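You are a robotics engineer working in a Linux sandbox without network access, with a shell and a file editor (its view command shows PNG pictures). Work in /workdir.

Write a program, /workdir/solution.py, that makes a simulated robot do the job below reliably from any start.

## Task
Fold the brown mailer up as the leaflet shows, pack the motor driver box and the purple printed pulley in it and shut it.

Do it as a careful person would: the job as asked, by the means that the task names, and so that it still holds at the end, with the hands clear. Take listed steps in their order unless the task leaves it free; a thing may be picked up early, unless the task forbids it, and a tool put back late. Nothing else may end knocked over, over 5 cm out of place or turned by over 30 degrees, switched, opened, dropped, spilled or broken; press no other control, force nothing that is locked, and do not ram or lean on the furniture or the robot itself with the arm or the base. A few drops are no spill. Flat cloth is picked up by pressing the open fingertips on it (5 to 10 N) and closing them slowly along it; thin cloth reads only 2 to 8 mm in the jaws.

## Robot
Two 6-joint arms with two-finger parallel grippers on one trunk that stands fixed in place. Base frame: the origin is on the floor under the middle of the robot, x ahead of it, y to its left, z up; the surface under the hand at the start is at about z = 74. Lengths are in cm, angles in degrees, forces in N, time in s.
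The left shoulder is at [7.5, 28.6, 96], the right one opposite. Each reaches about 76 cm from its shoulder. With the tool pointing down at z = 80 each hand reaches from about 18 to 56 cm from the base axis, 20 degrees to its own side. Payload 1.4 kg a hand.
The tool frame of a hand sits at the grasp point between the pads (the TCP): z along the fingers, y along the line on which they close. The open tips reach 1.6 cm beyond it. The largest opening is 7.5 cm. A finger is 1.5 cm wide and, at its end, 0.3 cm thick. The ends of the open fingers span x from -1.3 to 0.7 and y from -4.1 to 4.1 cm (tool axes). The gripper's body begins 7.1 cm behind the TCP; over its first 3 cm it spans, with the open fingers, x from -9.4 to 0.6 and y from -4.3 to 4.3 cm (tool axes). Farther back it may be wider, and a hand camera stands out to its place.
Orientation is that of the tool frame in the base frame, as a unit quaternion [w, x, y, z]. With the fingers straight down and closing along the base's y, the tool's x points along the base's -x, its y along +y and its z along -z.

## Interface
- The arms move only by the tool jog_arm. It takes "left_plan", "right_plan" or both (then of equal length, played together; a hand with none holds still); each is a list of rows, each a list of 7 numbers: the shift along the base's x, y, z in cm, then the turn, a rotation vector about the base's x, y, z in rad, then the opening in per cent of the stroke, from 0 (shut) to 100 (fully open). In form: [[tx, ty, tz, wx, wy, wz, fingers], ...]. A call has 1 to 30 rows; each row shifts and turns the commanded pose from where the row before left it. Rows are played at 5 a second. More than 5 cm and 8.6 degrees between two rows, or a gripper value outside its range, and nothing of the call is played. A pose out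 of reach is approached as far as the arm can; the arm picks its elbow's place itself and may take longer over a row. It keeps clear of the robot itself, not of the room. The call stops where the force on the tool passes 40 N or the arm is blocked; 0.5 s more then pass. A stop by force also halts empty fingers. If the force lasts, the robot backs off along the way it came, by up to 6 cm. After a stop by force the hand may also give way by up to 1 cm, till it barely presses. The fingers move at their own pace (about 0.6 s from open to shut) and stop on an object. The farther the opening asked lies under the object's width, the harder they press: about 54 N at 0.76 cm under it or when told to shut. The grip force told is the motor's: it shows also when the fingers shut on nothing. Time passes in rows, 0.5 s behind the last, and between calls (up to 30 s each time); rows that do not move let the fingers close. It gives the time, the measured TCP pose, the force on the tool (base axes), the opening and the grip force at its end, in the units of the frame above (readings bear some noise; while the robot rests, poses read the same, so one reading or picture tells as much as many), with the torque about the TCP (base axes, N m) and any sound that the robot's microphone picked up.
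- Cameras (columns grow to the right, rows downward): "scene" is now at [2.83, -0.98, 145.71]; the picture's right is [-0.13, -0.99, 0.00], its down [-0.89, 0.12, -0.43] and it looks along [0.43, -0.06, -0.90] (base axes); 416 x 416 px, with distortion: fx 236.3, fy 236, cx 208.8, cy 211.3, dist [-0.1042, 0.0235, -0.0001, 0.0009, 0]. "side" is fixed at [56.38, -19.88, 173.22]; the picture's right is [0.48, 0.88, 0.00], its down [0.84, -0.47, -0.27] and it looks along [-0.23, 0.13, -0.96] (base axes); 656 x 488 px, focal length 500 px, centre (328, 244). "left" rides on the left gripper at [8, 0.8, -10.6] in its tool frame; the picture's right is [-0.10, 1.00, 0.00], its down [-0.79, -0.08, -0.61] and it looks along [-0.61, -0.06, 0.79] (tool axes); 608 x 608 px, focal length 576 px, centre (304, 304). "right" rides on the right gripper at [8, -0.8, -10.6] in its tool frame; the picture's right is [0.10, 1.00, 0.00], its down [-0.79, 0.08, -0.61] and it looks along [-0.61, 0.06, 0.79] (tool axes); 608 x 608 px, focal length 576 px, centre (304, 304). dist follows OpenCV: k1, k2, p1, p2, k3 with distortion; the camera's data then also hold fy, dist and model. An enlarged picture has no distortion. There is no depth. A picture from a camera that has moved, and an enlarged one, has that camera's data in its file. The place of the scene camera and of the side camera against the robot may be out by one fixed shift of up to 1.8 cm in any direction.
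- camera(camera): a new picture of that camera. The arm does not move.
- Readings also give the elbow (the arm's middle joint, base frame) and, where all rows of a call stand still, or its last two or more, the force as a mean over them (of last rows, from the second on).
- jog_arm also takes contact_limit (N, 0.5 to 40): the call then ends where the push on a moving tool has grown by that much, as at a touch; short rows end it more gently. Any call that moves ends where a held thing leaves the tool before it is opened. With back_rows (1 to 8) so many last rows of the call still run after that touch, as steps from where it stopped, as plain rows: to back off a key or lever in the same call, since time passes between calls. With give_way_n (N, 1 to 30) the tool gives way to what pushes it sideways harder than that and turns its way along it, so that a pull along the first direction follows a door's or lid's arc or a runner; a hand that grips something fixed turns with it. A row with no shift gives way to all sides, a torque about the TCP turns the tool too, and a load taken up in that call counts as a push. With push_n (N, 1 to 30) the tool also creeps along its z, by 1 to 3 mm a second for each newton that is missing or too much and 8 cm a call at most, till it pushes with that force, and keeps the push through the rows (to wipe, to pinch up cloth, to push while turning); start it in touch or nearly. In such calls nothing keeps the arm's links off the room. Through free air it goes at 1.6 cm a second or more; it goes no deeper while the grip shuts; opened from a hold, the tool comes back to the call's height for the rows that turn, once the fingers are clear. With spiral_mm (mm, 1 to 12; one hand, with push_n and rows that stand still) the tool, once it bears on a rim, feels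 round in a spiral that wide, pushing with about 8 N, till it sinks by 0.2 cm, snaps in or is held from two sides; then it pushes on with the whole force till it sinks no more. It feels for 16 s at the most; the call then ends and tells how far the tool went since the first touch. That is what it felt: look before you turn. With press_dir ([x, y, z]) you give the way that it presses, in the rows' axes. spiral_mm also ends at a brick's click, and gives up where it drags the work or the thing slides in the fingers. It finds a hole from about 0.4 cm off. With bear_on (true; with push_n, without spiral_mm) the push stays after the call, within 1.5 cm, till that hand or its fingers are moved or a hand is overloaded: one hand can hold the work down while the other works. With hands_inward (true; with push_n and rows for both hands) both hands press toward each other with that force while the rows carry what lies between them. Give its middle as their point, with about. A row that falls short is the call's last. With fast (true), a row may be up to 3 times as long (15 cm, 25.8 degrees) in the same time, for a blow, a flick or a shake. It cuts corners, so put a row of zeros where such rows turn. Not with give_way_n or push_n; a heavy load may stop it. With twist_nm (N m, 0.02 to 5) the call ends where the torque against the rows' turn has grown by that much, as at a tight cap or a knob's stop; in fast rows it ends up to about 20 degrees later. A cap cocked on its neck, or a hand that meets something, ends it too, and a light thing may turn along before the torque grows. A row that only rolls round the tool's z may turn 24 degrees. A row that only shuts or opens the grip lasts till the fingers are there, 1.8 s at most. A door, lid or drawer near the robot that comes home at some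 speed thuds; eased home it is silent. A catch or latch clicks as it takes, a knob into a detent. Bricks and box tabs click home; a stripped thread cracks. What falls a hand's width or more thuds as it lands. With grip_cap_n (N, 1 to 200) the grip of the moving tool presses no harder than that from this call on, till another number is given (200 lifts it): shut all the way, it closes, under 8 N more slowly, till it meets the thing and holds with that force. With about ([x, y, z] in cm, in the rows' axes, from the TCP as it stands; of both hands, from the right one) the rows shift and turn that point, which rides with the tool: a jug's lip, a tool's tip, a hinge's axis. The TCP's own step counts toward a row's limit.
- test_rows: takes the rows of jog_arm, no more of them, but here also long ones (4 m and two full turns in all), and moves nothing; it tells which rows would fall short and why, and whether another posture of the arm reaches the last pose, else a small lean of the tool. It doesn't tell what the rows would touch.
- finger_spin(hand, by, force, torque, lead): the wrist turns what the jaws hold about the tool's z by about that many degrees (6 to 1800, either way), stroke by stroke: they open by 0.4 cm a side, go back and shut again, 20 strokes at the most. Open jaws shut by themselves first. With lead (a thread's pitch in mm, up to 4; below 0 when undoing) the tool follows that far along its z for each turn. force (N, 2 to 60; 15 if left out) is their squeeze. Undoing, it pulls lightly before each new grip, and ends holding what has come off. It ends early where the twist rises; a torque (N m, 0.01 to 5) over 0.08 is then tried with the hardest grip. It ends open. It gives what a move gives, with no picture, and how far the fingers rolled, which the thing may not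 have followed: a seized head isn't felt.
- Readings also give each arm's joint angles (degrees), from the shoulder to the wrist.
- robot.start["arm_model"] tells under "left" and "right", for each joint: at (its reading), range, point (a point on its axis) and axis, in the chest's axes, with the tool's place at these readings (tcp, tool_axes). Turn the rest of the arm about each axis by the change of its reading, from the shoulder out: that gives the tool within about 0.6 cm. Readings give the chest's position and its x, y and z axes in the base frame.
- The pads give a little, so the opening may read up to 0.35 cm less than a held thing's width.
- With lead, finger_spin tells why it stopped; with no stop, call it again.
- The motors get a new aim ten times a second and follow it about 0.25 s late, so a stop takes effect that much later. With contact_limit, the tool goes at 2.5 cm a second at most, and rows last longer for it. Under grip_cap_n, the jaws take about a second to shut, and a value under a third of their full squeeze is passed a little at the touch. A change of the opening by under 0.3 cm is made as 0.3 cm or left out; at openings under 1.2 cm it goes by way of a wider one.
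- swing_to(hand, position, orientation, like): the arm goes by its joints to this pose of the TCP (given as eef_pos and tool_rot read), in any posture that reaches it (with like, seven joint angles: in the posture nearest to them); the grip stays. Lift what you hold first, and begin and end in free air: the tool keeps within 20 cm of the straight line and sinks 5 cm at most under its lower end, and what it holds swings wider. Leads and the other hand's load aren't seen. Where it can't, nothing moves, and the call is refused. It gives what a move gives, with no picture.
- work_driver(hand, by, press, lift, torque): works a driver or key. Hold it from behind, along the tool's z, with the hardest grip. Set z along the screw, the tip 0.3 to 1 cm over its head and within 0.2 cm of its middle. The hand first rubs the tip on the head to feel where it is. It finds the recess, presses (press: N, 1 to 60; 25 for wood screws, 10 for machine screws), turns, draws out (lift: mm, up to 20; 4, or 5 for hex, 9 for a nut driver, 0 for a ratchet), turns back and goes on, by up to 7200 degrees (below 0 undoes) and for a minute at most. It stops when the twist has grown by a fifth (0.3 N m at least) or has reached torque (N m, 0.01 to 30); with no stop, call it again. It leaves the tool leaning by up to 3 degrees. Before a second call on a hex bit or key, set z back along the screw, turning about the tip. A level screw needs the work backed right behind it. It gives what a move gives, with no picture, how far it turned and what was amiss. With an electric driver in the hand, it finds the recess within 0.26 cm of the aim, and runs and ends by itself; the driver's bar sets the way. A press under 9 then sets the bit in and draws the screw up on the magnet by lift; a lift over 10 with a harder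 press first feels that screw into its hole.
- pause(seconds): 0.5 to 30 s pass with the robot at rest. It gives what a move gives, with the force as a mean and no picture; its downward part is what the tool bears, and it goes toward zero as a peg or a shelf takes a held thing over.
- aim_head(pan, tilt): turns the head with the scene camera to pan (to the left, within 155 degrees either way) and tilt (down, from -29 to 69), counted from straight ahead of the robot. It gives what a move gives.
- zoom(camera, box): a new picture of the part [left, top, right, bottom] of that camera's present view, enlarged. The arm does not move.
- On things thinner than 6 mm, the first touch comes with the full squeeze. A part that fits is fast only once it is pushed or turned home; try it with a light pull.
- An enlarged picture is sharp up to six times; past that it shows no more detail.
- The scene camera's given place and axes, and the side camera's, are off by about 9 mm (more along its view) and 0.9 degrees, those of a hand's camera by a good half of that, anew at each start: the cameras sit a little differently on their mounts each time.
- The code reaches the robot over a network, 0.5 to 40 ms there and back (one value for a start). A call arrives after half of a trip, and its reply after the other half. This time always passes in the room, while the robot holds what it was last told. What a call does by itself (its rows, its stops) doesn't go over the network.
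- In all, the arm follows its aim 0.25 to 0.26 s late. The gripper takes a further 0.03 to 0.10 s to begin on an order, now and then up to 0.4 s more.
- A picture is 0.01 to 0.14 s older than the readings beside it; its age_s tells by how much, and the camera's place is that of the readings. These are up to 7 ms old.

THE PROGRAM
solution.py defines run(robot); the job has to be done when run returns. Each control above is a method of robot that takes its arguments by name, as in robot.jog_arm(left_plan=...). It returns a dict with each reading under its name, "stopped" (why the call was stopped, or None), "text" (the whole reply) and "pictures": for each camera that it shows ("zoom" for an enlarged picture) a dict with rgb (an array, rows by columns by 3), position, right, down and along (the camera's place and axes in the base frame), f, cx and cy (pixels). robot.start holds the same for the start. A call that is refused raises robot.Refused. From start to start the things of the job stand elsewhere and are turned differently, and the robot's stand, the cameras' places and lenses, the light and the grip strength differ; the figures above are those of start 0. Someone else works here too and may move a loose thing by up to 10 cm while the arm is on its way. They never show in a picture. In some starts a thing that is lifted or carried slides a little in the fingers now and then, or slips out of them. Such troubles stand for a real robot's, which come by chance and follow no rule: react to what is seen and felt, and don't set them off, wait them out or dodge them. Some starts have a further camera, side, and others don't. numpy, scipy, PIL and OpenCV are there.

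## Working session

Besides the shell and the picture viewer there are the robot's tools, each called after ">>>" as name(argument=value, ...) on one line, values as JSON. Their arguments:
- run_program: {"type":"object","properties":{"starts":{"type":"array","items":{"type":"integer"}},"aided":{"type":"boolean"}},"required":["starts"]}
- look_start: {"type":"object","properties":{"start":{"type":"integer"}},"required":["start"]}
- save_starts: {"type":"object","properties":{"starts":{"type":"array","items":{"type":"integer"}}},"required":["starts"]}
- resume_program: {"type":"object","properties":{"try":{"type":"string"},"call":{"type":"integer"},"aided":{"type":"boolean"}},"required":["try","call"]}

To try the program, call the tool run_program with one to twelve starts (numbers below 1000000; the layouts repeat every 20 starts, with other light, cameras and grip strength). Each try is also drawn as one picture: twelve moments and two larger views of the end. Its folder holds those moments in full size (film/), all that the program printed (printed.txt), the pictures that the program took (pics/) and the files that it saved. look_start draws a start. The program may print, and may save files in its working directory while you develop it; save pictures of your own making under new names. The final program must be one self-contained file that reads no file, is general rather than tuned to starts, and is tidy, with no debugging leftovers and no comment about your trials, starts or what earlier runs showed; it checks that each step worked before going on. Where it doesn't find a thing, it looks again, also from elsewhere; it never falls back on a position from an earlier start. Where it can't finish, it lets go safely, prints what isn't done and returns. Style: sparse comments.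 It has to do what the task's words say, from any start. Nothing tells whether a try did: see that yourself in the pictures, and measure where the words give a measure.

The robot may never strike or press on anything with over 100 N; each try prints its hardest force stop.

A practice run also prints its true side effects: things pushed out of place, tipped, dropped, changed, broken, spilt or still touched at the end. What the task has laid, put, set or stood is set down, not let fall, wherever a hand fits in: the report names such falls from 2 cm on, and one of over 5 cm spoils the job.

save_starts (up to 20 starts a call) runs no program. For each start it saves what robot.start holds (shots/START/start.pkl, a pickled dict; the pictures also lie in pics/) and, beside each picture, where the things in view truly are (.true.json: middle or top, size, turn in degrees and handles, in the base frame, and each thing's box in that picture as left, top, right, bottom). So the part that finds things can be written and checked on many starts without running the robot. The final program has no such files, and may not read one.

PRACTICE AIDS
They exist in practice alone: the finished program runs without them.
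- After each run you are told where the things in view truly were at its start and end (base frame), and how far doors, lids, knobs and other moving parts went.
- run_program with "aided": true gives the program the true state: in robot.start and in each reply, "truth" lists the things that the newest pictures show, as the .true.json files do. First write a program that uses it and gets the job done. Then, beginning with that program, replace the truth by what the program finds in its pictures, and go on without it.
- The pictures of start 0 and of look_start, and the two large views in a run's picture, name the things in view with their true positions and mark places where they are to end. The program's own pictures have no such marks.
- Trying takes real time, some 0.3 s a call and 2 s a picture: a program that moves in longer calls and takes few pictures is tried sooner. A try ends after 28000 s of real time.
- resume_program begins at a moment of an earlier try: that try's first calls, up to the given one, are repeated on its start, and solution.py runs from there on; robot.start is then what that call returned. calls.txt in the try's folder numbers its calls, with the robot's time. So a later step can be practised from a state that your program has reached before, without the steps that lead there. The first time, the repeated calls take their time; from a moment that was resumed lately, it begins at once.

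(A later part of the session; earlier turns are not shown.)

```bash
cd /workdir && cat src/card.py src/view.py src/eyes.py
```

```text
from core import *

THICK = 0.28
WALL_U, SIDE_V, EAR_V, WING_V = 5.39, 9.33, 9.0, 8.2
HEIGHT, LID_U, TUCK_U, TOP_V, INNER_V, EDGE_V = 5.88, 11.28, 21.73, 15.21, 15.87, 21.38


def blank_panels():
    """name: (parent, a point of its crease, the way it extends from there, outline), all in the flat blank."""
    def both(half):
        return half + [(u, -v) for u, v in half[::-1]]

    def across(half):
        return half + [(-u, v) for u, v in half[::-1]]

    notch = [(-11.23 + 1.12 * cos(a), 1.12 * sin(a)) for a in (15, 45, 70, 90)]
    corner = [(24.9 + 2.2 * sin(a), 5.5 + 2.2 * cos(a)) for a in (0, 30, 60, 90)]
    ear = [(5.71, 9.0), (5.71, 13.4), (6.1, 13.82), (9.47, 13.82), (10.87, 11.38), (11.05, 9.0)]
    wing = [(11.58, 8.2), (11.72, 8.97), (12.05, 9.7), (12.68, 10.62), (13.6, 11.5), (16.0, 13.1), (19.35, 13.1), (21.1, 8.2)]
    panels = {"base": (None, (WALL_U, 0), (-1, 0), both([(-WALL_U, SIDE_V), (WALL_U, SIDE_V)])),
              "front": ("base", (-WALL_U, 0), (-1, 0), both(notch + [(-11.23, EAR_V), (-WALL_U, EAR_V)])),
              "back": ("base", (WALL_U, 0), (1, 0), both([(WALL_U, EAR_V), (LID_U, EAR_V)])),
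              "lid": ("back", (LID_U, 0), (1, 0), both([(LID_U, WING_V), (TUCK_U, WING_V)])),
              "tuck": ("lid", (TUCK_U, 0), (1, 0), both([(TUCK_U, 7.7)] + corner))}
    for s in NAME:
        for name, parent, v, outline in (
                ("front ear", "front", EAR_V, [(-u, v) for u, v in ear]), ("back ear", "back", EAR_V, ear),
                ("wing", "lid", WING_V, wing),
                ("outer", "base", SIDE_V, across([(WALL_U, SIDE_V), (5.53, 9.83), (5.53, TOP_V)])),
                ("top", ("outer", s), TOP_V, across([(5.09, TOP_V), (5.07, INNER_V)])),
                ("inner", ("top", s), INNER_V, across([(5.07, INNER_V), (4.76, EDGE_V), (3.95, EDGE_V), (3.7, 21.62),
                                                       (1.95, 21.62), (1.7, EDGE_V)]))):
            panels[name, s] = (parent, (0, s * v), (0, s), [(u, s * v) for u, v in outline])
    return panels


PANELS = blank_panels()
SLOTS = [[(a * u, s * v) for u, v in ((1.67, 8.34), (3.97, 8.34), (3.97, 8.85), (1.67, 8.85))] for a in (1, -1) for s in NAME]


def inside(outline, uv):
    a = np.array(outline)
    b = np.roll(a, -1, 0)
    u, v = uv[:, :1], uv[:, 1:2]
    crossing = a[:, 0] + (v - a[:, 1]) * (b[:, 0] - a[:, 0]) / (b[:, 1] - a[:, 1] + 1e-12)
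    return (((a[:, 1] > v) != (b[:, 1] > v)) & (u < crossing)).sum(1) % 2 == 1


def rim_points():
    """Points along the panels' rims: panel, place, outward normal, and the panel beyond (-1 at a cut edge)."""
    rows = []
    loops = [(i, p[3]) for i, p in enumerate(PANELS.values())] + [(0, slot) for slot in SLOTS]
    for k, (i, loop) in enumerate(loops):
        for a, b in zip(np.array(loop), np.roll(loop, -1, 0)):
            length = np.linalg.norm(b - a)
            normal = vec(b[1] - a[1], a[0] - b[0]) / length
            if inside(loop, ((a + b) / 2 + 0.02 * normal)[None])[0] != (k >= len(PANELS)):
                normal = -normal
            n = int(np.ceil(length / 0.6))
            rows += [[i, *(a + (b - a) * (j + 0.5) / n), *normal] for j in range(n)]
    rows = np.array(rows)
    beyond = np.full(len(rows), -1)
    probe = rows[:, 1:3] + 0.03 * rows[:, 3:5]
    for i, panel in enumerate(PANELS.values()):
        beyond[inside(panel[3], probe) & (rows[:, 0] != i)] = i
    return rows[:, 0].astype(int), rows[:, 1:3], rows[:, 3:5], beyond


RIM_PANEL, RIM_AT, RIM_OUT, RIM_BEYOND = rim_points()


class Card:
    """The mailer as it stands: its place on the table and the angle of each crease."""

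    def __init__(self, x, y, yaw, angles=None):
        self.place, self.angles = Place(x, y, yaw), {name: (angles or {}).get(name, 0.0) for name in PANELS}
        raised = THICK / 2 + 2 * WALL_U * max(0, -sin(self.angles["base"]))
        frames = {None: (self.place.R, self.place.origin + raised * Z)}
        for name, (parent, at, out, _) in PANELS.items():
            R, t = frames[parent]
            turn = rot(vec(out[1], -out[0], 0), self.angles[name])
            frames[name] = (R @ turn, t + R @ (vec(*at, 0) - turn @ vec(*at, 0)))
        self.R, self.t = (np.array([frames[name][k] for name in PANELS]) for k in (0, 1))

    def changed(self, by=(0, 0, 0), angles=None):
        x, y = self.place.origin[:2]
        return Card(x + by[0], y + by[1], self.place.yaw + by[2], {**self.angles, **(angles or {})})

    def bent(self, *pairs):
        return self.changed(angles=dict(pairs))

    def frame(self, panel):
        i = list(PANELS).index(panel)
        return Pose(self.t[i], self.R[i], 0.0)

    def pose(self, panel, side, at, R, gap=0.0, ref=(0, 0, 1.6)):
        """A hand's pose on a panel, written as for the left hand on the flat blank."""
        pose = Pose(vec(*at) - R @ vec(*ref), R, gap)
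        return carried(mirrored(pose) if side == RIGHT else pose, self.frame(panel))

    def points(self, panel, uvz):
        return np.einsum("nij,nj->ni", self.R[panel], uvz) + self.t[panel]

    def outlines(self):
        return [np.array(panel[3]) @ R[:, :2].T + t for panel, R, t in zip(PANELS.values(), self.R, self.t)]

    def hits(self, eye, points):
        """For each ray from the eye through a point, and each panel: how far along the ray it is met (inf if not)."""
        out = np.full((len(points), len(PANELS)), np.inf)
        for i, panel in enumerate(PANELS.values()):
            o, d = (eye - self.t[i]) @ self.R[i], (points - eye) @ self.R[i]
            along = -o[2] / (d[:, 2] + 1e-12)
            met = inside(panel[3], o[:2] + d[:, :2] * along[:, None]) & (along > 0)
            out[met, i] = along[met]
        return out
from card import *


class View:
    """A picture without distortion, with the place of its camera."""

    def __init__(self, picture):
        self.f, self.centre = picture["f"], vec(picture["cx"], picture["cy"]) - 0.5
        self.eye = vec(*picture["position"])
        u, _, vt = np.linalg.svd(np.array([picture["right"], picture["down"], picture["along"]], float))
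        self.axes = u @ vt
        self.rgb = cv2.GaussianBlur(np.asarray(picture["rgb"], np.float32), (0, 0), 0.9)
        r, g, b = np.moveaxis(self.rgb, -1, 0)
        brown = np.clip(((r - b) / (r + 20) - 0.1) / 0.18, 0, 1)
        self.brown = brown * np.clip((0.1 - np.abs((g - b) / (r + 20) - 0.6 * (r - b) / (r + 20))) / 0.04, 0, 1)
        self.light = np.log(r + g + 30)

    def moved(self, shift, turn):
        other = copy.copy(self)
        other.eye, other.axes = self.eye + shift, self.axes @ Rotation.from_rotvec(turn).as_matrix().T
        return other

    def project(self, points):
        d = (np.atleast_2d(points) - self.eye) @ self.axes.T
        return self.centre + self.f * d[:, :2] / np.maximum(d[:, 2:], 0.1)

    def on_plane(self, pixels, z):
        pixels = np.atleast_2d(pixels)
        d = np.c_[(pixels - self.centre) / self.f, np.ones(len(pixels))] @ self.axes
        return self.eye + d * ((z - self.eye[2]) / d[:, 2:])

    def scale(self, points):
        """Pixels to the centimetre at these points."""
        return self.f / np.maximum((np.atleast_2d(points) - self.eye) @ self.axes[2], 1.0)

    def holds(self, pixels, margin=2):
        return ((pixels > margin) & (pixels < vec(*self.rgb.shape[1::-1]) - 1 - margin)).all(-1)


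def sample(image, pixels):
    pixels = pixels.astype(np.float32)
    return cv2.remap(image, pixels[..., 0], pixels[..., 1], cv2.INTER_LINEAR, borderMode=cv2.BORDER_REPLICATE)


class Edges:
    """The edges of the card that a view should show."""

    def __init__(self, view, card):
        normals = card.R[:, :, 2]
        face = np.sign(np.einsum("ij,ij->i", normals, view.eye - card.t))
        local = np.c_[RIM_AT, face[RIM_PANEL] * THICK / 2]
        P = card.points(RIM_PANEL, local)
        out = np.einsum("nij,nj->ni", card.R[RIM_PANEL][:, :, :2], RIM_OUT)
        along = np.cross(normals[RIM_PANEL], out)
        pixel = view.project(P)
        way = (view.project(P + 0.1 * along) - pixel)[:, ::-1] * (1, -1)
        way /= np.linalg.norm(way, axis=1, keepdims=True) + 1e-9
        spread = np.einsum("ni,ni->n", view.project(P + 0.1 * out) - pixel, way) / (0.1 * view.scale(P))
        way *= np.sign(spread)[:, None]
        bent = np.einsum("ni,ni->n", normals[RIM_PANEL], normals[RIM_BEYOND]) < cos(35)
        keep = np.flatnonzero(view.holds(pixel) & ((RIM_BEYOND < 0) | bent) & (np.abs(spread) > 0.08))
        gap = 0.4 / np.linalg.norm(P[keep] - view.eye, axis=1)
        front = card.hits(view.eye, P[keep] - 0.15 * out[keep])
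        front[np.arange(len(keep)), RIM_PANEL[keep]] = np.inf
        keep = keep[front.min(1) > 1 - gap]
        beside = P[keep] + 0.1 * (way[keep] @ view.axes[:2])
        behind = card.hits(view.eye, beside)
        behind[np.arange(len(keep)), RIM_PANEL[keep]] = np.inf
        self.free = np.isinf(behind.min(1))
        self.panel, self.local, self.pixel, self.way = RIM_PANEL[keep], local[keep], pixel[keep], way[keep]
        self.scale, self.view = view.scale(P[keep]), view

    def strengths(self, offsets):
        """How much the picture looks like each edge at these offsets (cm) across it."""
        at = self.pixel[:, None] + self.way[:, None] * (self.scale[:, None] * offsets)[..., None]
        step = 1.6 * self.way[:, None]
        inner, outer = sample(self.view.brown, at - step), sample(self.view.brown, at + step)
        shade = sample(self.view.light, at - step) - sample(self.view.light, at + step)
        outline = np.maximum(inner - outer, inner * np.clip(shade, 0, 0.6) / 0.6)
        overlap = inner * np.clip(np.abs(shade), 0, 0.25) / 0.25
        return np.where(self.free[:, None], outline, 0.7 * overlap) * self.view.holds(at)

    def find(self, reach):
        """Moves each edge to where the picture shows it, within reach (cm); gives how clearly it shows."""
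        offsets = np.linspace(-reach, reach, 2 * int(min(reach * self.scale.max(), 40)) + 3)
        strength = self.strengths(offsets)
        rating = cv2.GaussianBlur((strength * np.exp(-0.5 * (offsets / reach) ** 2)).astype(np.float32), (5, 1), 1.0)
        best = rating.argmax(1)
        self.found = self.pixel + self.way * (self.scale * offsets[best])[:, None]
        self.weight = np.clip((strength[np.arange(len(best)), best] - 0.15) / 0.35, 0, 1)
        return self.weight

    def misfit(self, view, card):
        d = view.project(card.points(self.panel, self.local)) - self.found
        return self.weight * np.einsum("ni,ni->n", d, self.way) / self.scale


def fit(model, start, spread, reaches):
    """Fits the numbers that `model` turns into (view, card) pairs; `spread` tells how far each may be off."""
    x, spread = np.zeros(len(start)), vec(*spread)
    for reach in reaches:
        edges = [Edges(view, card) for view, card in model(start + x * spread)]
        for e in edges:
            e.find(reach)

        def residuals(x):
            pairs = model(start + x * spread)
            return np.concatenate([e.misfit(*pair) for e, pair in zip(edges, pairs)] + [0.12 * reach * x])

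        x = least_squares(residuals, x, loss="cauchy", f_scale=0.25 * reach, max_nfev=6).x
    shown = np.concatenate([Edges(view, card).find(0.15) for view, card in model(start + x * spread)])
    return start + x * spread, shown.mean()
from view import *


def fingertips(light):
    """Where the two open fingertips lie in a hand camera's picture."""
    window = cv2.normalize(light[150:450], None, 0, 255, cv2.NORM_MINMAX).astype(np.uint8)
    dark = cv2.threshold(window, 0, 1, cv2.THRESH_BINARY_INV + cv2.THRESH_OTSU)[1]
    parts = cv2.connectedComponents(cv2.morphologyEx(dark, cv2.MORPH_OPEN, np.ones((3, 3), np.uint8)))[1]
    tips = []
    for column in (90, 517):
        rows, columns = np.nonzero(parts == parts[-1, column])
        top = rows < rows.min() + 10
        tips.append((columns[top].mean(), rows[top].mean() + 150))
    return np.array(tips)


def camera_mount(side, view, reading, light):
    """The hand camera's place and axes in the tool frame, the place corrected by where it sees the fingertips."""
    eye, axes = reading.R.T @ (view.eye - reading.p), view.axes @ reading.R
    rays = np.c_[(fingertips(light) - view.centre) / view.f, [1, 1]] @ axes
    apart = vec(0, OPEN + 0.38, 0)
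    depths = np.linalg.lstsq(np.c_[-rays[0], rays[1]], apart, rcond=None)[0]
    seen = vec(0.53, 0, 1.5) - depths @ rays / 2
    sound = np.linalg.norm(seen - eye) < 2.0 and np.linalg.norm(np.c_[-rays[0], rays[1]] @ depths - apart) < 0.4
    return (seen if sound else eye), axes


def aligned(view, card):
    """A hand camera's view, moved so that it agrees with the flat blank; and how well it does."""
    cell = 8
    n, margin = view.rgb.shape[0] // cell, int(view.f * np.radians(9) / cell)
    grid = (np.mgrid[-margin:n + margin, -margin:n + margin][::-1].reshape(2, -1).T + 0.5) * cell - 0.5
    shape = np.isfinite(card.hits(view.eye, view.on_plane(grid, TABLE + THICK)).min(1)).reshape(n + 2 * margin, -1)
    brown, light = (cv2.resize(image, (n, n), interpolation=cv2.INTER_AREA) for image in (view.brown, view.light))
    evidence = (brown - 0.5) * (light > np.percentile(light, 80) - 0.6)
    score = cv2.matchTemplate(shape.astype(np.float32), evidence.astype(np.float32), cv2.TM_CCORR)
    down, right = (np.array(np.unravel_index(score.argmax(), score.shape)) - margin) * cell / view.f
    start = np.r_[0, 0, 0, view.axes[1] * right - view.axes[0] * down]
    x, quality = fit(lambda x: [(view.moved(x[:3], x[3:]), card)], start, [1] * 3 + [0.06] * 3, (1.5, 1.2, 0.8, 0.5, 0.3, 0.2))
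    return view.moved(x[:3], x[3:]), quality


class Sighting:
    """A hand's true pose as its camera tells it, with a weight for each direction."""

    def __init__(self, side, reading, view, card, mount):
        self.side, self.reading = side, reading
        self.q = joints(side, reading)[0]
        self.torques = weight_torques(self.q)
        self.R = view.axes.T @ mount[1]
        self.p = view.eye - self.R @ mount[0]
        edges = Edges(view, card)
        edges.find(0.2)

        def misfit(x):
            return edges.misfit(view.moved(x[:3] + np.cross(x[3:], view.eye - self.p), x[3:]), card)

        J = np.array([(misfit(1e-3 * d) - misfit(np.zeros(6))) / 1e-3 for d in np.eye(6)]).T / 0.25
        spread = np.linalg.inv(J.T @ J + 1e-3 * np.eye(6)) + np.diag([0.1] * 3 + [0.004] * 3) ** 2
        self.weight = np.linalg.cholesky(np.linalg.inv(spread)).T

    def misfit(self, error, mount_turn):
        pose = error.true(self.reading, self.q, self.torques)
        return np.r_[self.p - pose.p, turn_between(pose.R @ cv2.Rodrigues(mount_turn)[0], self.R)]


def fit_arms(sightings):
    """Each arm's error and its camera's turn on the mount, and how far each sighting stays off them."""
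    sag = vec(0.1, 0.1, 0.1, 0.65, 0.65, 0.65)
    spread = np.r_[[3] * 6, 0.5 * sag, [0.01] * 3]

    def model(x):
        parts = dict(zip(NAME, x[4:].reshape(2, -1) * spread))
        return {side: (ArmError(side, c[:6], sag + c[6:12], x[:4] * vec(2, 2, 0.5, 1.5)), c[12:]) for side, c in parts.items()}

    def residuals(x):
        arms = model(x)
        return np.concatenate([s.weight @ s.misfit(*arms[s.side]) for s in sightings] + [x])

    arms = model(least_squares(residuals, np.zeros(4 + 2 * len(spread)), loss="soft_l1", f_scale=2.0, max_nfev=12).x)
    return arms, vec(*(np.linalg.norm(s.misfit(*arms[s.side])[:3]) for s in sightings))


class Eyes:
    def __init__(self, robot, arms):
        self.robot, self.arms = robot, arms
        self.head, self.head_error, self.mounts = None, np.zeros(6), {}

    def turn_head(self, pan, tilt):
        self.arms.now = self.robot.aim_head(pan=pan, tilt=tilt)
        self.head, self.head_error = self.robot.camera(camera="scene")["pictures"]["scene"], np.zeros(6)

    def scene(self, point, half):
        """An enlarged picture from the head that reaches `half` centimetres round the point."""
        head = self.head
        shift, turn = self.head_error[:3], cv2.Rodrigues(self.head_error[3:])[0]
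        d = np.array([head["right"], head["down"], head["along"]]) @ turn.T @ (point - head["position"] - shift)
        lens = np.array([[head["f"], 0, head["cx"]], [0, head.get("fy", head["f"]), head["cy"]], [0, 0, 1]], float)
        pixel = cv2.projectPoints(d[None], np.zeros(3), np.zeros(3), lens, vec(*head.get("dist", [0] * 5)))[0].ravel()
        size = min(head["rgb"].shape[:2])
        radius = min(half * head["f"] / d[2], size / 2 - 1)
        x, y = np.clip(pixel, radius, size - radius)
        box = [int(round(b)) for b in (x - radius, y - radius, x + radius, y + radius)]
        return View(self.robot.zoom(camera="scene", box=box)["pictures"]["zoom"]).moved(shift, self.head_error[3:])

    def hand(self, side):
        view = View(self.robot.camera(camera=NAME[side])["pictures"][NAME[side]])
        if side in self.mounts:
            pose, (eye, axes) = self.arms.read(side), self.mounts[side]
            view.eye, view.axes = pose.p + pose.R @ eye, axes @ pose.R.T
        return view


def locate(view, card, reach, yaws):
    """Shifts and turns the card to where its outline holds the brown best; also gives how well (up to 1)."""
    cell, half = 0.6, 62
    n = half + int(reach / cell)
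    grid = np.mgrid[-n:n + 1, -n:n + 1].reshape(2, -1).T * cell + card.place.origin[:2]
    pixels = view.project(np.c_[grid, np.full(len(grid), TABLE)]).reshape(2 * n + 1, -1, 2)
    brown = (sample(view.brown, pixels) * view.holds(pixels)).astype(np.float32)
    best = (-np.inf,)
    for yaw in yaws:
        shape = np.zeros((2 * half + 1,) * 2, np.uint8)
        for outline in card.changed((0, 0, yaw)).outlines():
            cells = (view.on_plane(view.project(outline), TABLE) - card.place.origin)[:, 1::-1] / cell + half
            cv2.fillPoly(shape, [np.round(cells * 16).astype(np.int32)], 1, shift=4)
        border = cv2.dilate(shape, np.ones((7, 7))) - shape
        score = cv2.matchTemplate(brown, (shape / shape.sum() - 0.5 * border / border.sum()).astype(np.float32), cv2.TM_CCORR)
        i, j = np.unravel_index(score.argmax(), score.shape)
        best = max(best, (score[i, j], (i + half - n) * cell, (j + half - n) * cell, yaw))
    return card.changed(best[1:]), best[0]
```

```bash
cd /workdir && cat dev/harness.py dev/tools.py dev/exp.py dev/dry.py dev/l.sh dev/show.py; cat /tmp/d.py
```

```text
import os, sys, glob, pickle, time, traceback
sys.path[:0]=['/workdir/src']
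from core import *
np.set_printoptions(precision=2, suppress=True, linewidth=220)
LOG=[None]
def log(*a):
    if LOG[0] is None: LOG[0]=open('log.txt','a')
    print(*a,file=LOG[0],flush=True)
import builtins; builtins.note=log
class Spy:
    """wraps the robot: counts calls, keeps truth, logs odd replies"""
    def __init__(s,robot): s.robot=robot; s.start=robot.start; s.Refused=robot.Refused; s.n=0; s.T={}; s.last=robot.start; s.pic0=robot.start.get('pictures'); s.note(robot.start)
    def note(s,r):
        for t in r.get('truth') or []: s.T[t['name'].replace('brown mailer ','')]=dict(t,t=s.n)
    def __getattr__(s,name):
        f=getattr(s.robot,name)
        def call(**kw):
            r=f(**kw); s.n+=1; s.note(r)
            if name=='camera' and kw['camera']=='scene': s.pic0={**s.pic0,'scene':r['pictures']['scene']}
            if name=='jog_arm':
                with open('jog.pkl','ab') as f_: pickle.dump((s.n,kw,{k:v for k,v in r.items() if k not in('pictures','truth')}),f_)
            if name not in('zoom','camera','test_rows'):
                s.last=r
                extra=[l for l in r['text'].split('\n') if l and not l.startswith(('clock','left_','right_','chest','head','left joints','right joints')) and 'stops so far' not in l]
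                if extra or r['stopped']: log('   !!',s.n,str(extra or r['stopped'])[:130].replace('hand out of reach, approached as far as the arm can','OOR'))
            return r
        return call
SPY=[None]
def short(n): return n.replace('left ','L').replace('right ','R').replace('wall','').replace('front ear','fe').replace('back ear','be').replace('lid wing','wing').replace('flap','').replace(' ','')
SEEN={}
def truth(tag='',more='',full=False):
    s=SPY[0]; t=s.T.get('brown mailer')
    if not t: log(s.n,tag,more); return
    c=t['centre']; m=f"M{c[0]},{c[1]},{t['yaw']+90:.0f}"+(f" z{c[2]-74.15:.1f} t{t['tilt']}" if t['tilt']>1 or c[2]>74.35 else '')
    now={short(n):(t['now'],'' if t['t']==s.n else '?') for n,t in sorted(s.T.items()) if 'now' in t}
    out=[f'{k}={a:.0f}{q}' for k,(a,q) in now.items() if (abs(a)>=1.5 if full else abs(a-SEEN.get(k,0))>=2)]
    SEEN.update({k:a for k,(a,q) in now.items() if full or abs(a-SEEN.get(k,0))>=2})
    log(f"{s.n} {tag}:",*([m] if full or m!=SEEN.get('M') else []),*out,more); SEEN['M']=m
def true_place():
    t=SPY[0].T['brown mailer']; return Place(t['centre'][0],t['centre'][1],t['yaw']+90)
def state(arms,side,box=None,ref=(0,0,1.6)):
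    r=arms.read(side); p=r.p+r.R@vec(ref[0],ref[1]*side,ref[2]); R=box.R.T if box else np.eye(3)
    log(f"      {NAME[side][0]} tip{box.local(p) if box else p} e{R@arms.lag(side)} r{np.degrees(turn_between(arms.aim[side].R,r.R)).round(0)} F{(R@vec(*arms.now[NAME[side]+'_force'])).round(0)} w{r.gap} room{joint_room(side,r):.0f}")
def project(pic,P):
    d=np.atleast_2d(P)-pic['position']
    z=d@pic['along']; x=d@pic['right']/z; y=d@pic['down']/z
    if pic.get('dist') is not None:
        k1,k2,p1,p2,k3=pic['dist']; r2=x*x+y*y; g=1+k1*r2+k2*r2**2+k3*r2**3
        x,y=x*g+2*p1*x*y+p2*(r2+2*x*x),y*g+p1*(r2+2*y*y)+2*p2*x*y
    return np.c_[pic['cx']+pic['f']*x,pic['cy']+pic.get('fy',pic['f'])*y]
def save(name,pic):
    os.makedirs('s',exist_ok=True); cv2.imwrite(f's/{SPY[0].n:03d}_{name}.png',np.ascontiguousarray(pic['rgb'][:,:,::-1]))
def snap(name,P,half=18,cams=('scene',)):
    s=SPY[0]
    for cam in cams:
        if cam not in('left','right') and cam not in s.pic0: continue
        if cam in('left','right'): save(name+cam[0],s.camera(camera=cam)['pictures'][cam]); continue
        pic=s.pic0[cam]; c=project(pic,P)[0]; r=half*pic['f']/((P-pic['position'])@pic['along'])
        H,W=pic['rgb'].shape[:2]
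        save(name+cam[1],s.zoom(camera=cam,box=[int(b) for b in(max(0,c[0]-r),max(0,c[1]-r),min(W,c[0]+r),min(H,c[1]+r))])['pictures']['zoom'])
def key(r): return '_'.join(f'{x:.1f}' for x in [r['clock'],*r['left_eef_pos'],*r['right_eef_pos']])
def drive(robot,Job,stages,until=None):
    spy=SPY[0]=Spy(robot); done=[]
    job=Job(spy); pickle.dump({k:v for k,v in robot.start.items() if k not in('pictures','truth')},open('jog.pkl','wb'))
    if robot.start['clock']>1:
        f='/workdir/dev/ck/'+key(robot.start)+'.pkl'
        if not os.path.exists(f):
            r=robot.start; d=lambda g:np.abs(np.array(list(map(float,os.path.basename(g)[:-4].split('_'))))-np.array(list(map(float,key(r).split('_'))))).max()
            f=min(glob.glob('/workdir/dev/ck/*.pkl'),key=d); log('nearest checkpoint',d(f))
        D=pickle.load(open(f,'rb')); done=D['done']; spy.n=D['n']; spy.pic0=D['pic0']; spy.T={**D['T'],**spy.T}
        for t in spy.T.values():
            if t['t']==0: t['t']=spy.n
        vars(job.arms).update(D['aim'])
        for k,v in D['job'].items():
            if k=='eyes': vars(job.eyes).update(v)
            else: setattr(job,k,v)
        if not hasattr(job,'link'): job.link=(true_place(),job.card.place)
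        log('resumed after',done[-1],spy.n)
    for st in stages:
        name=st if isinstance(st,str) else st[0]+str(st[1])
        if name in done: continue
        t0=time.time()
        try:
            getattr(job,st)() if isinstance(st,str) else getattr(job,st[0])(*st[1:])
        except Exception:
            log(traceback.format_exc()[-330:]); truth('error'); return
        done=done+[name]
        if name=='calibrate': job.link=(true_place(),job.card.place)
        job.arms.now=spy.pause(seconds=0.5)
        truth('='+name,full=True)
        J={k:v for k,v in vars(job).items() if k not in('robot','arms','eyes')}
        if hasattr(job,'eyes'): J['eyes']={k:v for k,v in vars(job.eyes).items() if k not in('robot','arms')}
        pickle.dump(dict(done=done,n=spy.n,aim={k:v for k,v in vars(job.arms).items() if k not in('robot','now')},job=J,pic0=spy.pic0,T=spy.T),open('/workdir/dev/ck/'+key(spy.last)+'.pkl','wb'))
        log(f'CK {name} call {spy.n} clock {spy.last["clock"]:.0f} real {time.time()-t0:.0f}')
        if name==until: break
from harness import *
from job import *
import job, geo
def true_angles():
    out={}
    for n,t in SPY[0].T.items():
        if 'now' not in t: continue
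        w=n.split(); side={'left':LEFT,'right':RIGHT}.get(w[0]); r=' '.join(w[1:] if side else w)
        r={'front wall':'front','back wall':'back','tuck flap':'tuck','lid wing':'wing','outer wall':'outer','wall top':'top','inner wall':'inner'}.get(r,r)
        k=(r,side) if side else r
        if k in PANELS: out[k]=t['now']
    return out
def f1(v,n=1): return ','.join(f'{x:.{n}f}' for x in v)
class Dev:
    """mixin: logs each move, truth-based look"""
    loud=True
    def true_card(s):
        a,b=s.link; t=true_place(); o=b.point(*a.local(t.origin)); return Card(o[0],o[1],t.yaw-a.yaw+b.yaw,true_angles())
    def look(s,*a,**k):
        view=s.eyes.scene(s.card.place.point(3,0,3),26); c=s.true_card(); s.keep(view,sys._getframe(1).f_code.co_name); s.card=c
    def keep(s,view,tag):
        os.makedirs('v',exist_ok=True); pickle.dump((view.rgb.astype(np.uint8),view.f,view.centre,view.eye,view.axes,s.true_card(),{k:tuple(s.arms.read(k)) for k in NAME},s.card),open(f'v/{SPY[0].n:03d}_{tag}.pkl','wb'))
    def report(s,name,sides):
        a=s.arms; c=s.true_card(); R=s.card.place.R.T; out=[]
        for k in sides:
            r=a.read(k); p=r.p+r.R@(vec(0.6,-k*r.gap/2,1.6) if name[:4] in('fold','ente') else vec(*TIP)); F=R@vec(*a.now[NAME[k]+'_force'])
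            if name[:4] in('fold','ente'): T=c.frame('tuck'); out.append('r%.1f,%.1f'%tuple((T.R.T@(p-T.p)-(TUCK_U,0,0))[::2]))
            out.append(f"| {NAME[k][0]} {f1(c.place.local(p))} e{f1(R@a.lag(k))} r{f1(R@np.degrees(turn_between(a.aim[k].R,r.R)),0)} F{f1(F,0)} w{r.gap:.1f} {geo.contacts(k,r,c)}")
        truth(name,' '.join(out))
        with open('rec.pkl','ab') as f: pickle.dump((SPY[0].n,name,c,{k:tuple(a.read(k)) for k in NAME}),f)
    def both(s,goals,*a,**k):
        f=sys._getframe(1)
        if f.f_code.co_name=='go': f=f.f_back
        try: super().both(goals,*a,**k)
        finally:
            name=f.f_code.co_name
            if name in s.LOUD: s.report(f'{name[:6]}{f.f_lineno}',goals)
            if f'{name}{f.f_lineno}' in s.PICS or name in s.PICS: s.pic(name[:6])
    LOUD=(); PICS=()
    def pic(s,name,u=3,v=0,half=22,cams=('scene',)):
        t=true_place(); snap(name,t.point(u,v,3),half,cams)
from tools import *
import pack, lid
class Job(Dev,lid.Closing):
    LOUD=('back_stop','fold_tuck','enter','press_home','crease_lid','crease_tuck','crease_lid'); PICS=()
    def lanes(s):
        T=SPY[0].T; s.lane=float(np.clip((T['motor driver box']['centre'][1]+T['purple printed pulley']['centre'][1])/2,-8,8))
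    def ears1(s): s.ears(s.lead)
    def nudge1(s): s.nudge_back(s.lead)
    def raise1(s): s.raise_side(s.lead)
    def roll1(s): s.roll_side(s.lead)
    def seat1(s): s.seat_side(s.lead)
    def ears2(s): s.ears(-s.lead)
    def raise2(s): s.raise_side(-s.lead)
    def roll2(s): s.roll_side(-s.lead)
    def seat2(s): s.seat_side(-s.lead); s.pic('end',0,0,16,('scene','side'))
    def find(s,kind):
        s.eyes.scene(vec(44,32*kind.side,TABLE),20); t=SPY[0].T[kind.name]; a,b=s.link; o=b.point(*a.local(vec(*t['centre'])))
        return Place(o[0],o[1],t['yaw']-a.yaw+b.yaw)
    def pack1(s): s.let_go_of_box(); s.pack(pack.DRIVER)
    def pack2(s): s.pack(pack.PULLEY); s.pic('end',0,0,16,('scene',))
    def wing1(s): s.hold_front(s.lead); s.crease_wing(-s.lead)
    def sq1(s): s.squeeze_wing(-s.lead,1.3)
    def wing2(s): s.leave_front(s.lead); s.look(); s.hold_front(-s.lead); s.crease_wing(s.lead)
    def sq2(s): s.squeeze_wing(s.lead,1.3)
    def resq(s): s.squeeze_wing(s.lead,1.3); s.leave_front(-s.lead); s.hold_front(s.lead); s.squeeze_wing(-s.lead,1.3); s.leave_front(s.lead)
    def tuck(s): s.park(s.lead); s.look(); s.crease_tuck(-s.lead)
    def lid(s): s.crease_lid(-s.lead)
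    def stop(s): s.back_stop(s.lead)
    def entry(s): s.fold_tuck(-s.lead)
STAGES=['calibrate','lanes','square_up','take_wing','slide_to_work','crease_back','raise_front','set_box','ears1','nudge1','raise1','roll1','seat1','change_hands','ears2','raise2','roll2','seat2','pack1','pack2','wing1','sq1','wing2','sq2','resq','tuck','lid','stop','entry']
"""dry run: ideal arms, reports least joint/stand room per call site over the layouts"""
import sys,builtins; sys.path[:0]=['/workdir/src','/workdir/dev']
builtins.note=lambda *a:None
from core import *
import card as C
np.set_printoptions(precision=1,suppress=True,linewidth=200)
LAY={0:(30,-4,-14,-8),1:(33,4,-18,5),2:(36,-10,0,-3.5),3:(31,7,-13,8),4:(25,11,-5,7),5:(36,8,24,8),6:(29,10,6,5),7:(36,7,0,7.5),8:(32,6,0,8),9:(37,-8,-8,-4.5),10:(23.6,-8.5,-3,-7),11:(37,-4,2,-5),12:(41,2,-20,2),13:(37,-3,15,-2.5),14:(40,1,17,6),15:(39,-10,0,-7.5),16:(35,6,21,6),17:(30,-13,2,-8),18:(32,-2,-29,-4.5),19:(34,-5,15,1.5)}
WORST={}; TRACE=[]
class Robot:
    def __init__(s):
        s.P={k:Place(0,0,0).pose(k,(27,40,18),tool(),OPEN) for k in NAME}; s.start=s.reply(); s.t=0
    def reply(s):
        r={'stopped':None,'text':''}
        for k,p in s.P.items():
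            x,y,z,w=Rotation.from_matrix(p.R).as_quat(); n=NAME[k]
            r.update({n+'_tool_rot':[w,x,y,z],n+'_eef_pos':p.p,n+'_width':max(p.gap,.1),n+'_force':[0,0,0],n+'_grip_force':0})
        return r
    def pause(s,**k): return s.reply()
    def jog_arm(s,**kw):
        f=sys._getframe(1); site=[]
        while f:
            if f.f_code.co_filename.split('/')[-1] not in('core.py','dry.py','job.py'): site.append(f'{f.f_code.co_name}{f.f_lineno}')
            f=f.f_back
        site='<'.join(site[:2]); s.t+=.5+.2*len(kw.get('left_plan') or kw.get('right_plan'))
        for k in NAME:
            for row in kw.get(NAME[k]+'_plan',[]):
                assert np.linalg.norm(row[:3])<5 and np.linalg.norm(row[3:6])<.15,row
                p=s.P[k]=Pose(s.P[k].p+row[:3],Rotation.from_rotvec(row[3:6]).as_matrix()@s.P[k].R,row[6]*.075)
                w=WORST.setdefault(site,[(99,),(99,),(99,)]); q=joints(k,p)[0]
                w[0]=min(w[0],(round(joint_room(k,p)),s.lay,k,tuple(q.round().astype(int).tolist()))); w[1]=min(w[1],(round(stand_room(k,p),1),s.lay))
        TRACE.append((site,dict(s.P),s.job.card))
        return s.reply()
def run(Job,stages,lays=LAY,jitter=((0,0,0),),show=(8,1.5)):
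    for lay in lays:
        for dx,dy,dw in jitter:
            x,y,w,lane=LAY[lay]; r=Robot(); r.lay=lay; j=r.job=Job(r); j.card=C.Card(x+dx,y+dy,w+dw); j.lane=lane
            for st in stages: getattr(j,st)() if isinstance(st,str) else getattr(j,st[0])(*st[1:])
    print('time',round(r.t))
    for k,w in WORST.items():
        if w[0][0]<show[0] or w[1][0]<show[1]: print(k,'joint',w[0],'stand',float(w[1][0]),w[1][1])

def apart(least=2.5,every=1):
    import geo; from scipy.spatial import cKDTree
    W={}
    for site,P,card in TRACE[::every]:
        if np.linalg.norm(P[1].p-P[-1].p)>30: continue
        C={k:np.vstack(list(geo.clouds(k,round(p.gap)).values()))[::3]@p.R.T+p.p for k,p in P.items()}
        W[site]=min(W.get(site,99),cKDTree(C[1]).query(C[-1])[0].min())
    print('apart',{k:round(float(d),1) for k,d in W.items() if d<least})
#!/bin/bash
# l.sh [from-pattern] : log of last run
d=${D:-$(ls -d /workdir/runs/* | tail -1)}; echo $d; sed -n "/${1:-.}/,\$p" $d/log.txt | grep -v ' look ' | cut -c1-${W:-200}; tail -5 $d/printed.txt
import sys,glob,pickle,os; sys.path[:0]=['/workdir/src','/workdir/dev']
from geo import *
# show.py n1,n2 az:el,az:el [half] [u,v,z]
d=os.environ.get('D') or sorted(glob.glob('/workdir/runs/*'))[-1]; recs=[]
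with open(d+'/rec.pkl','rb') as f:
    try:
        while 1: recs.append(pickle.load(f))
    except EOFError: pass
want=sys.argv[1].split(','); views=[tuple(map(float,v.split(':'))) for v in sys.argv[2].split(',')]
half=float(sys.argv[3]) if len(sys.argv)>3 else 15; c=tuple(map(float,sys.argv[4].split(','))) if len(sys.argv)>4 else (0,0,6)
ims=[render(card,{k:Pose(*p) for k,p in h.items()},az,el,300,half,c,f'{n} {name}') for n,name,card,h in recs if str(n) in want or name in want for az,el in views]
sheet(ims,min(4,len(ims)))
import sys; sys.path[:0]=['/workdir/dev']
from dry import *
import lid, geo
class J(lid.Closing):
    def look(s,*a,**k): pass
    def pic(s,*a): pass
    def init(s):
        s.lead=LEFT if s.lane>0 else RIGHT
        A={'back':89.5,'front':89.5}
        for k in NAME: A.update({('outer',k):90,('top',k):80,('inner',k):99,('front ear',k):90,('back ear',k):90})
        s.card=C.Card(36.5,s.lane,0,A); s.arms.move({k:s.at(k,(-3,22,11),(0,0,26)) for k in NAME})
    def all(s):
        a=s.lead; s.hold_front(a); s.crease_wing(-a); s.squeeze_wing(-a,1.3); s.leave_front(a); s.hold_front(-a); s.crease_wing(a); s.squeeze_wing(a,1.3)
        s.leave_front(-a); s.crease_tuck(-a); s.card=s.card.changed((2,0,0)); s.crease_lid(-a); s.card=s.card.bent(('lid',27),('tuck',38)); s.back_stop(a); s.fold_tuck(-a)
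run(J,['init','all'],lays=(0,3,12,13,19),jitter=((0,0,0),))
apart(4)
```

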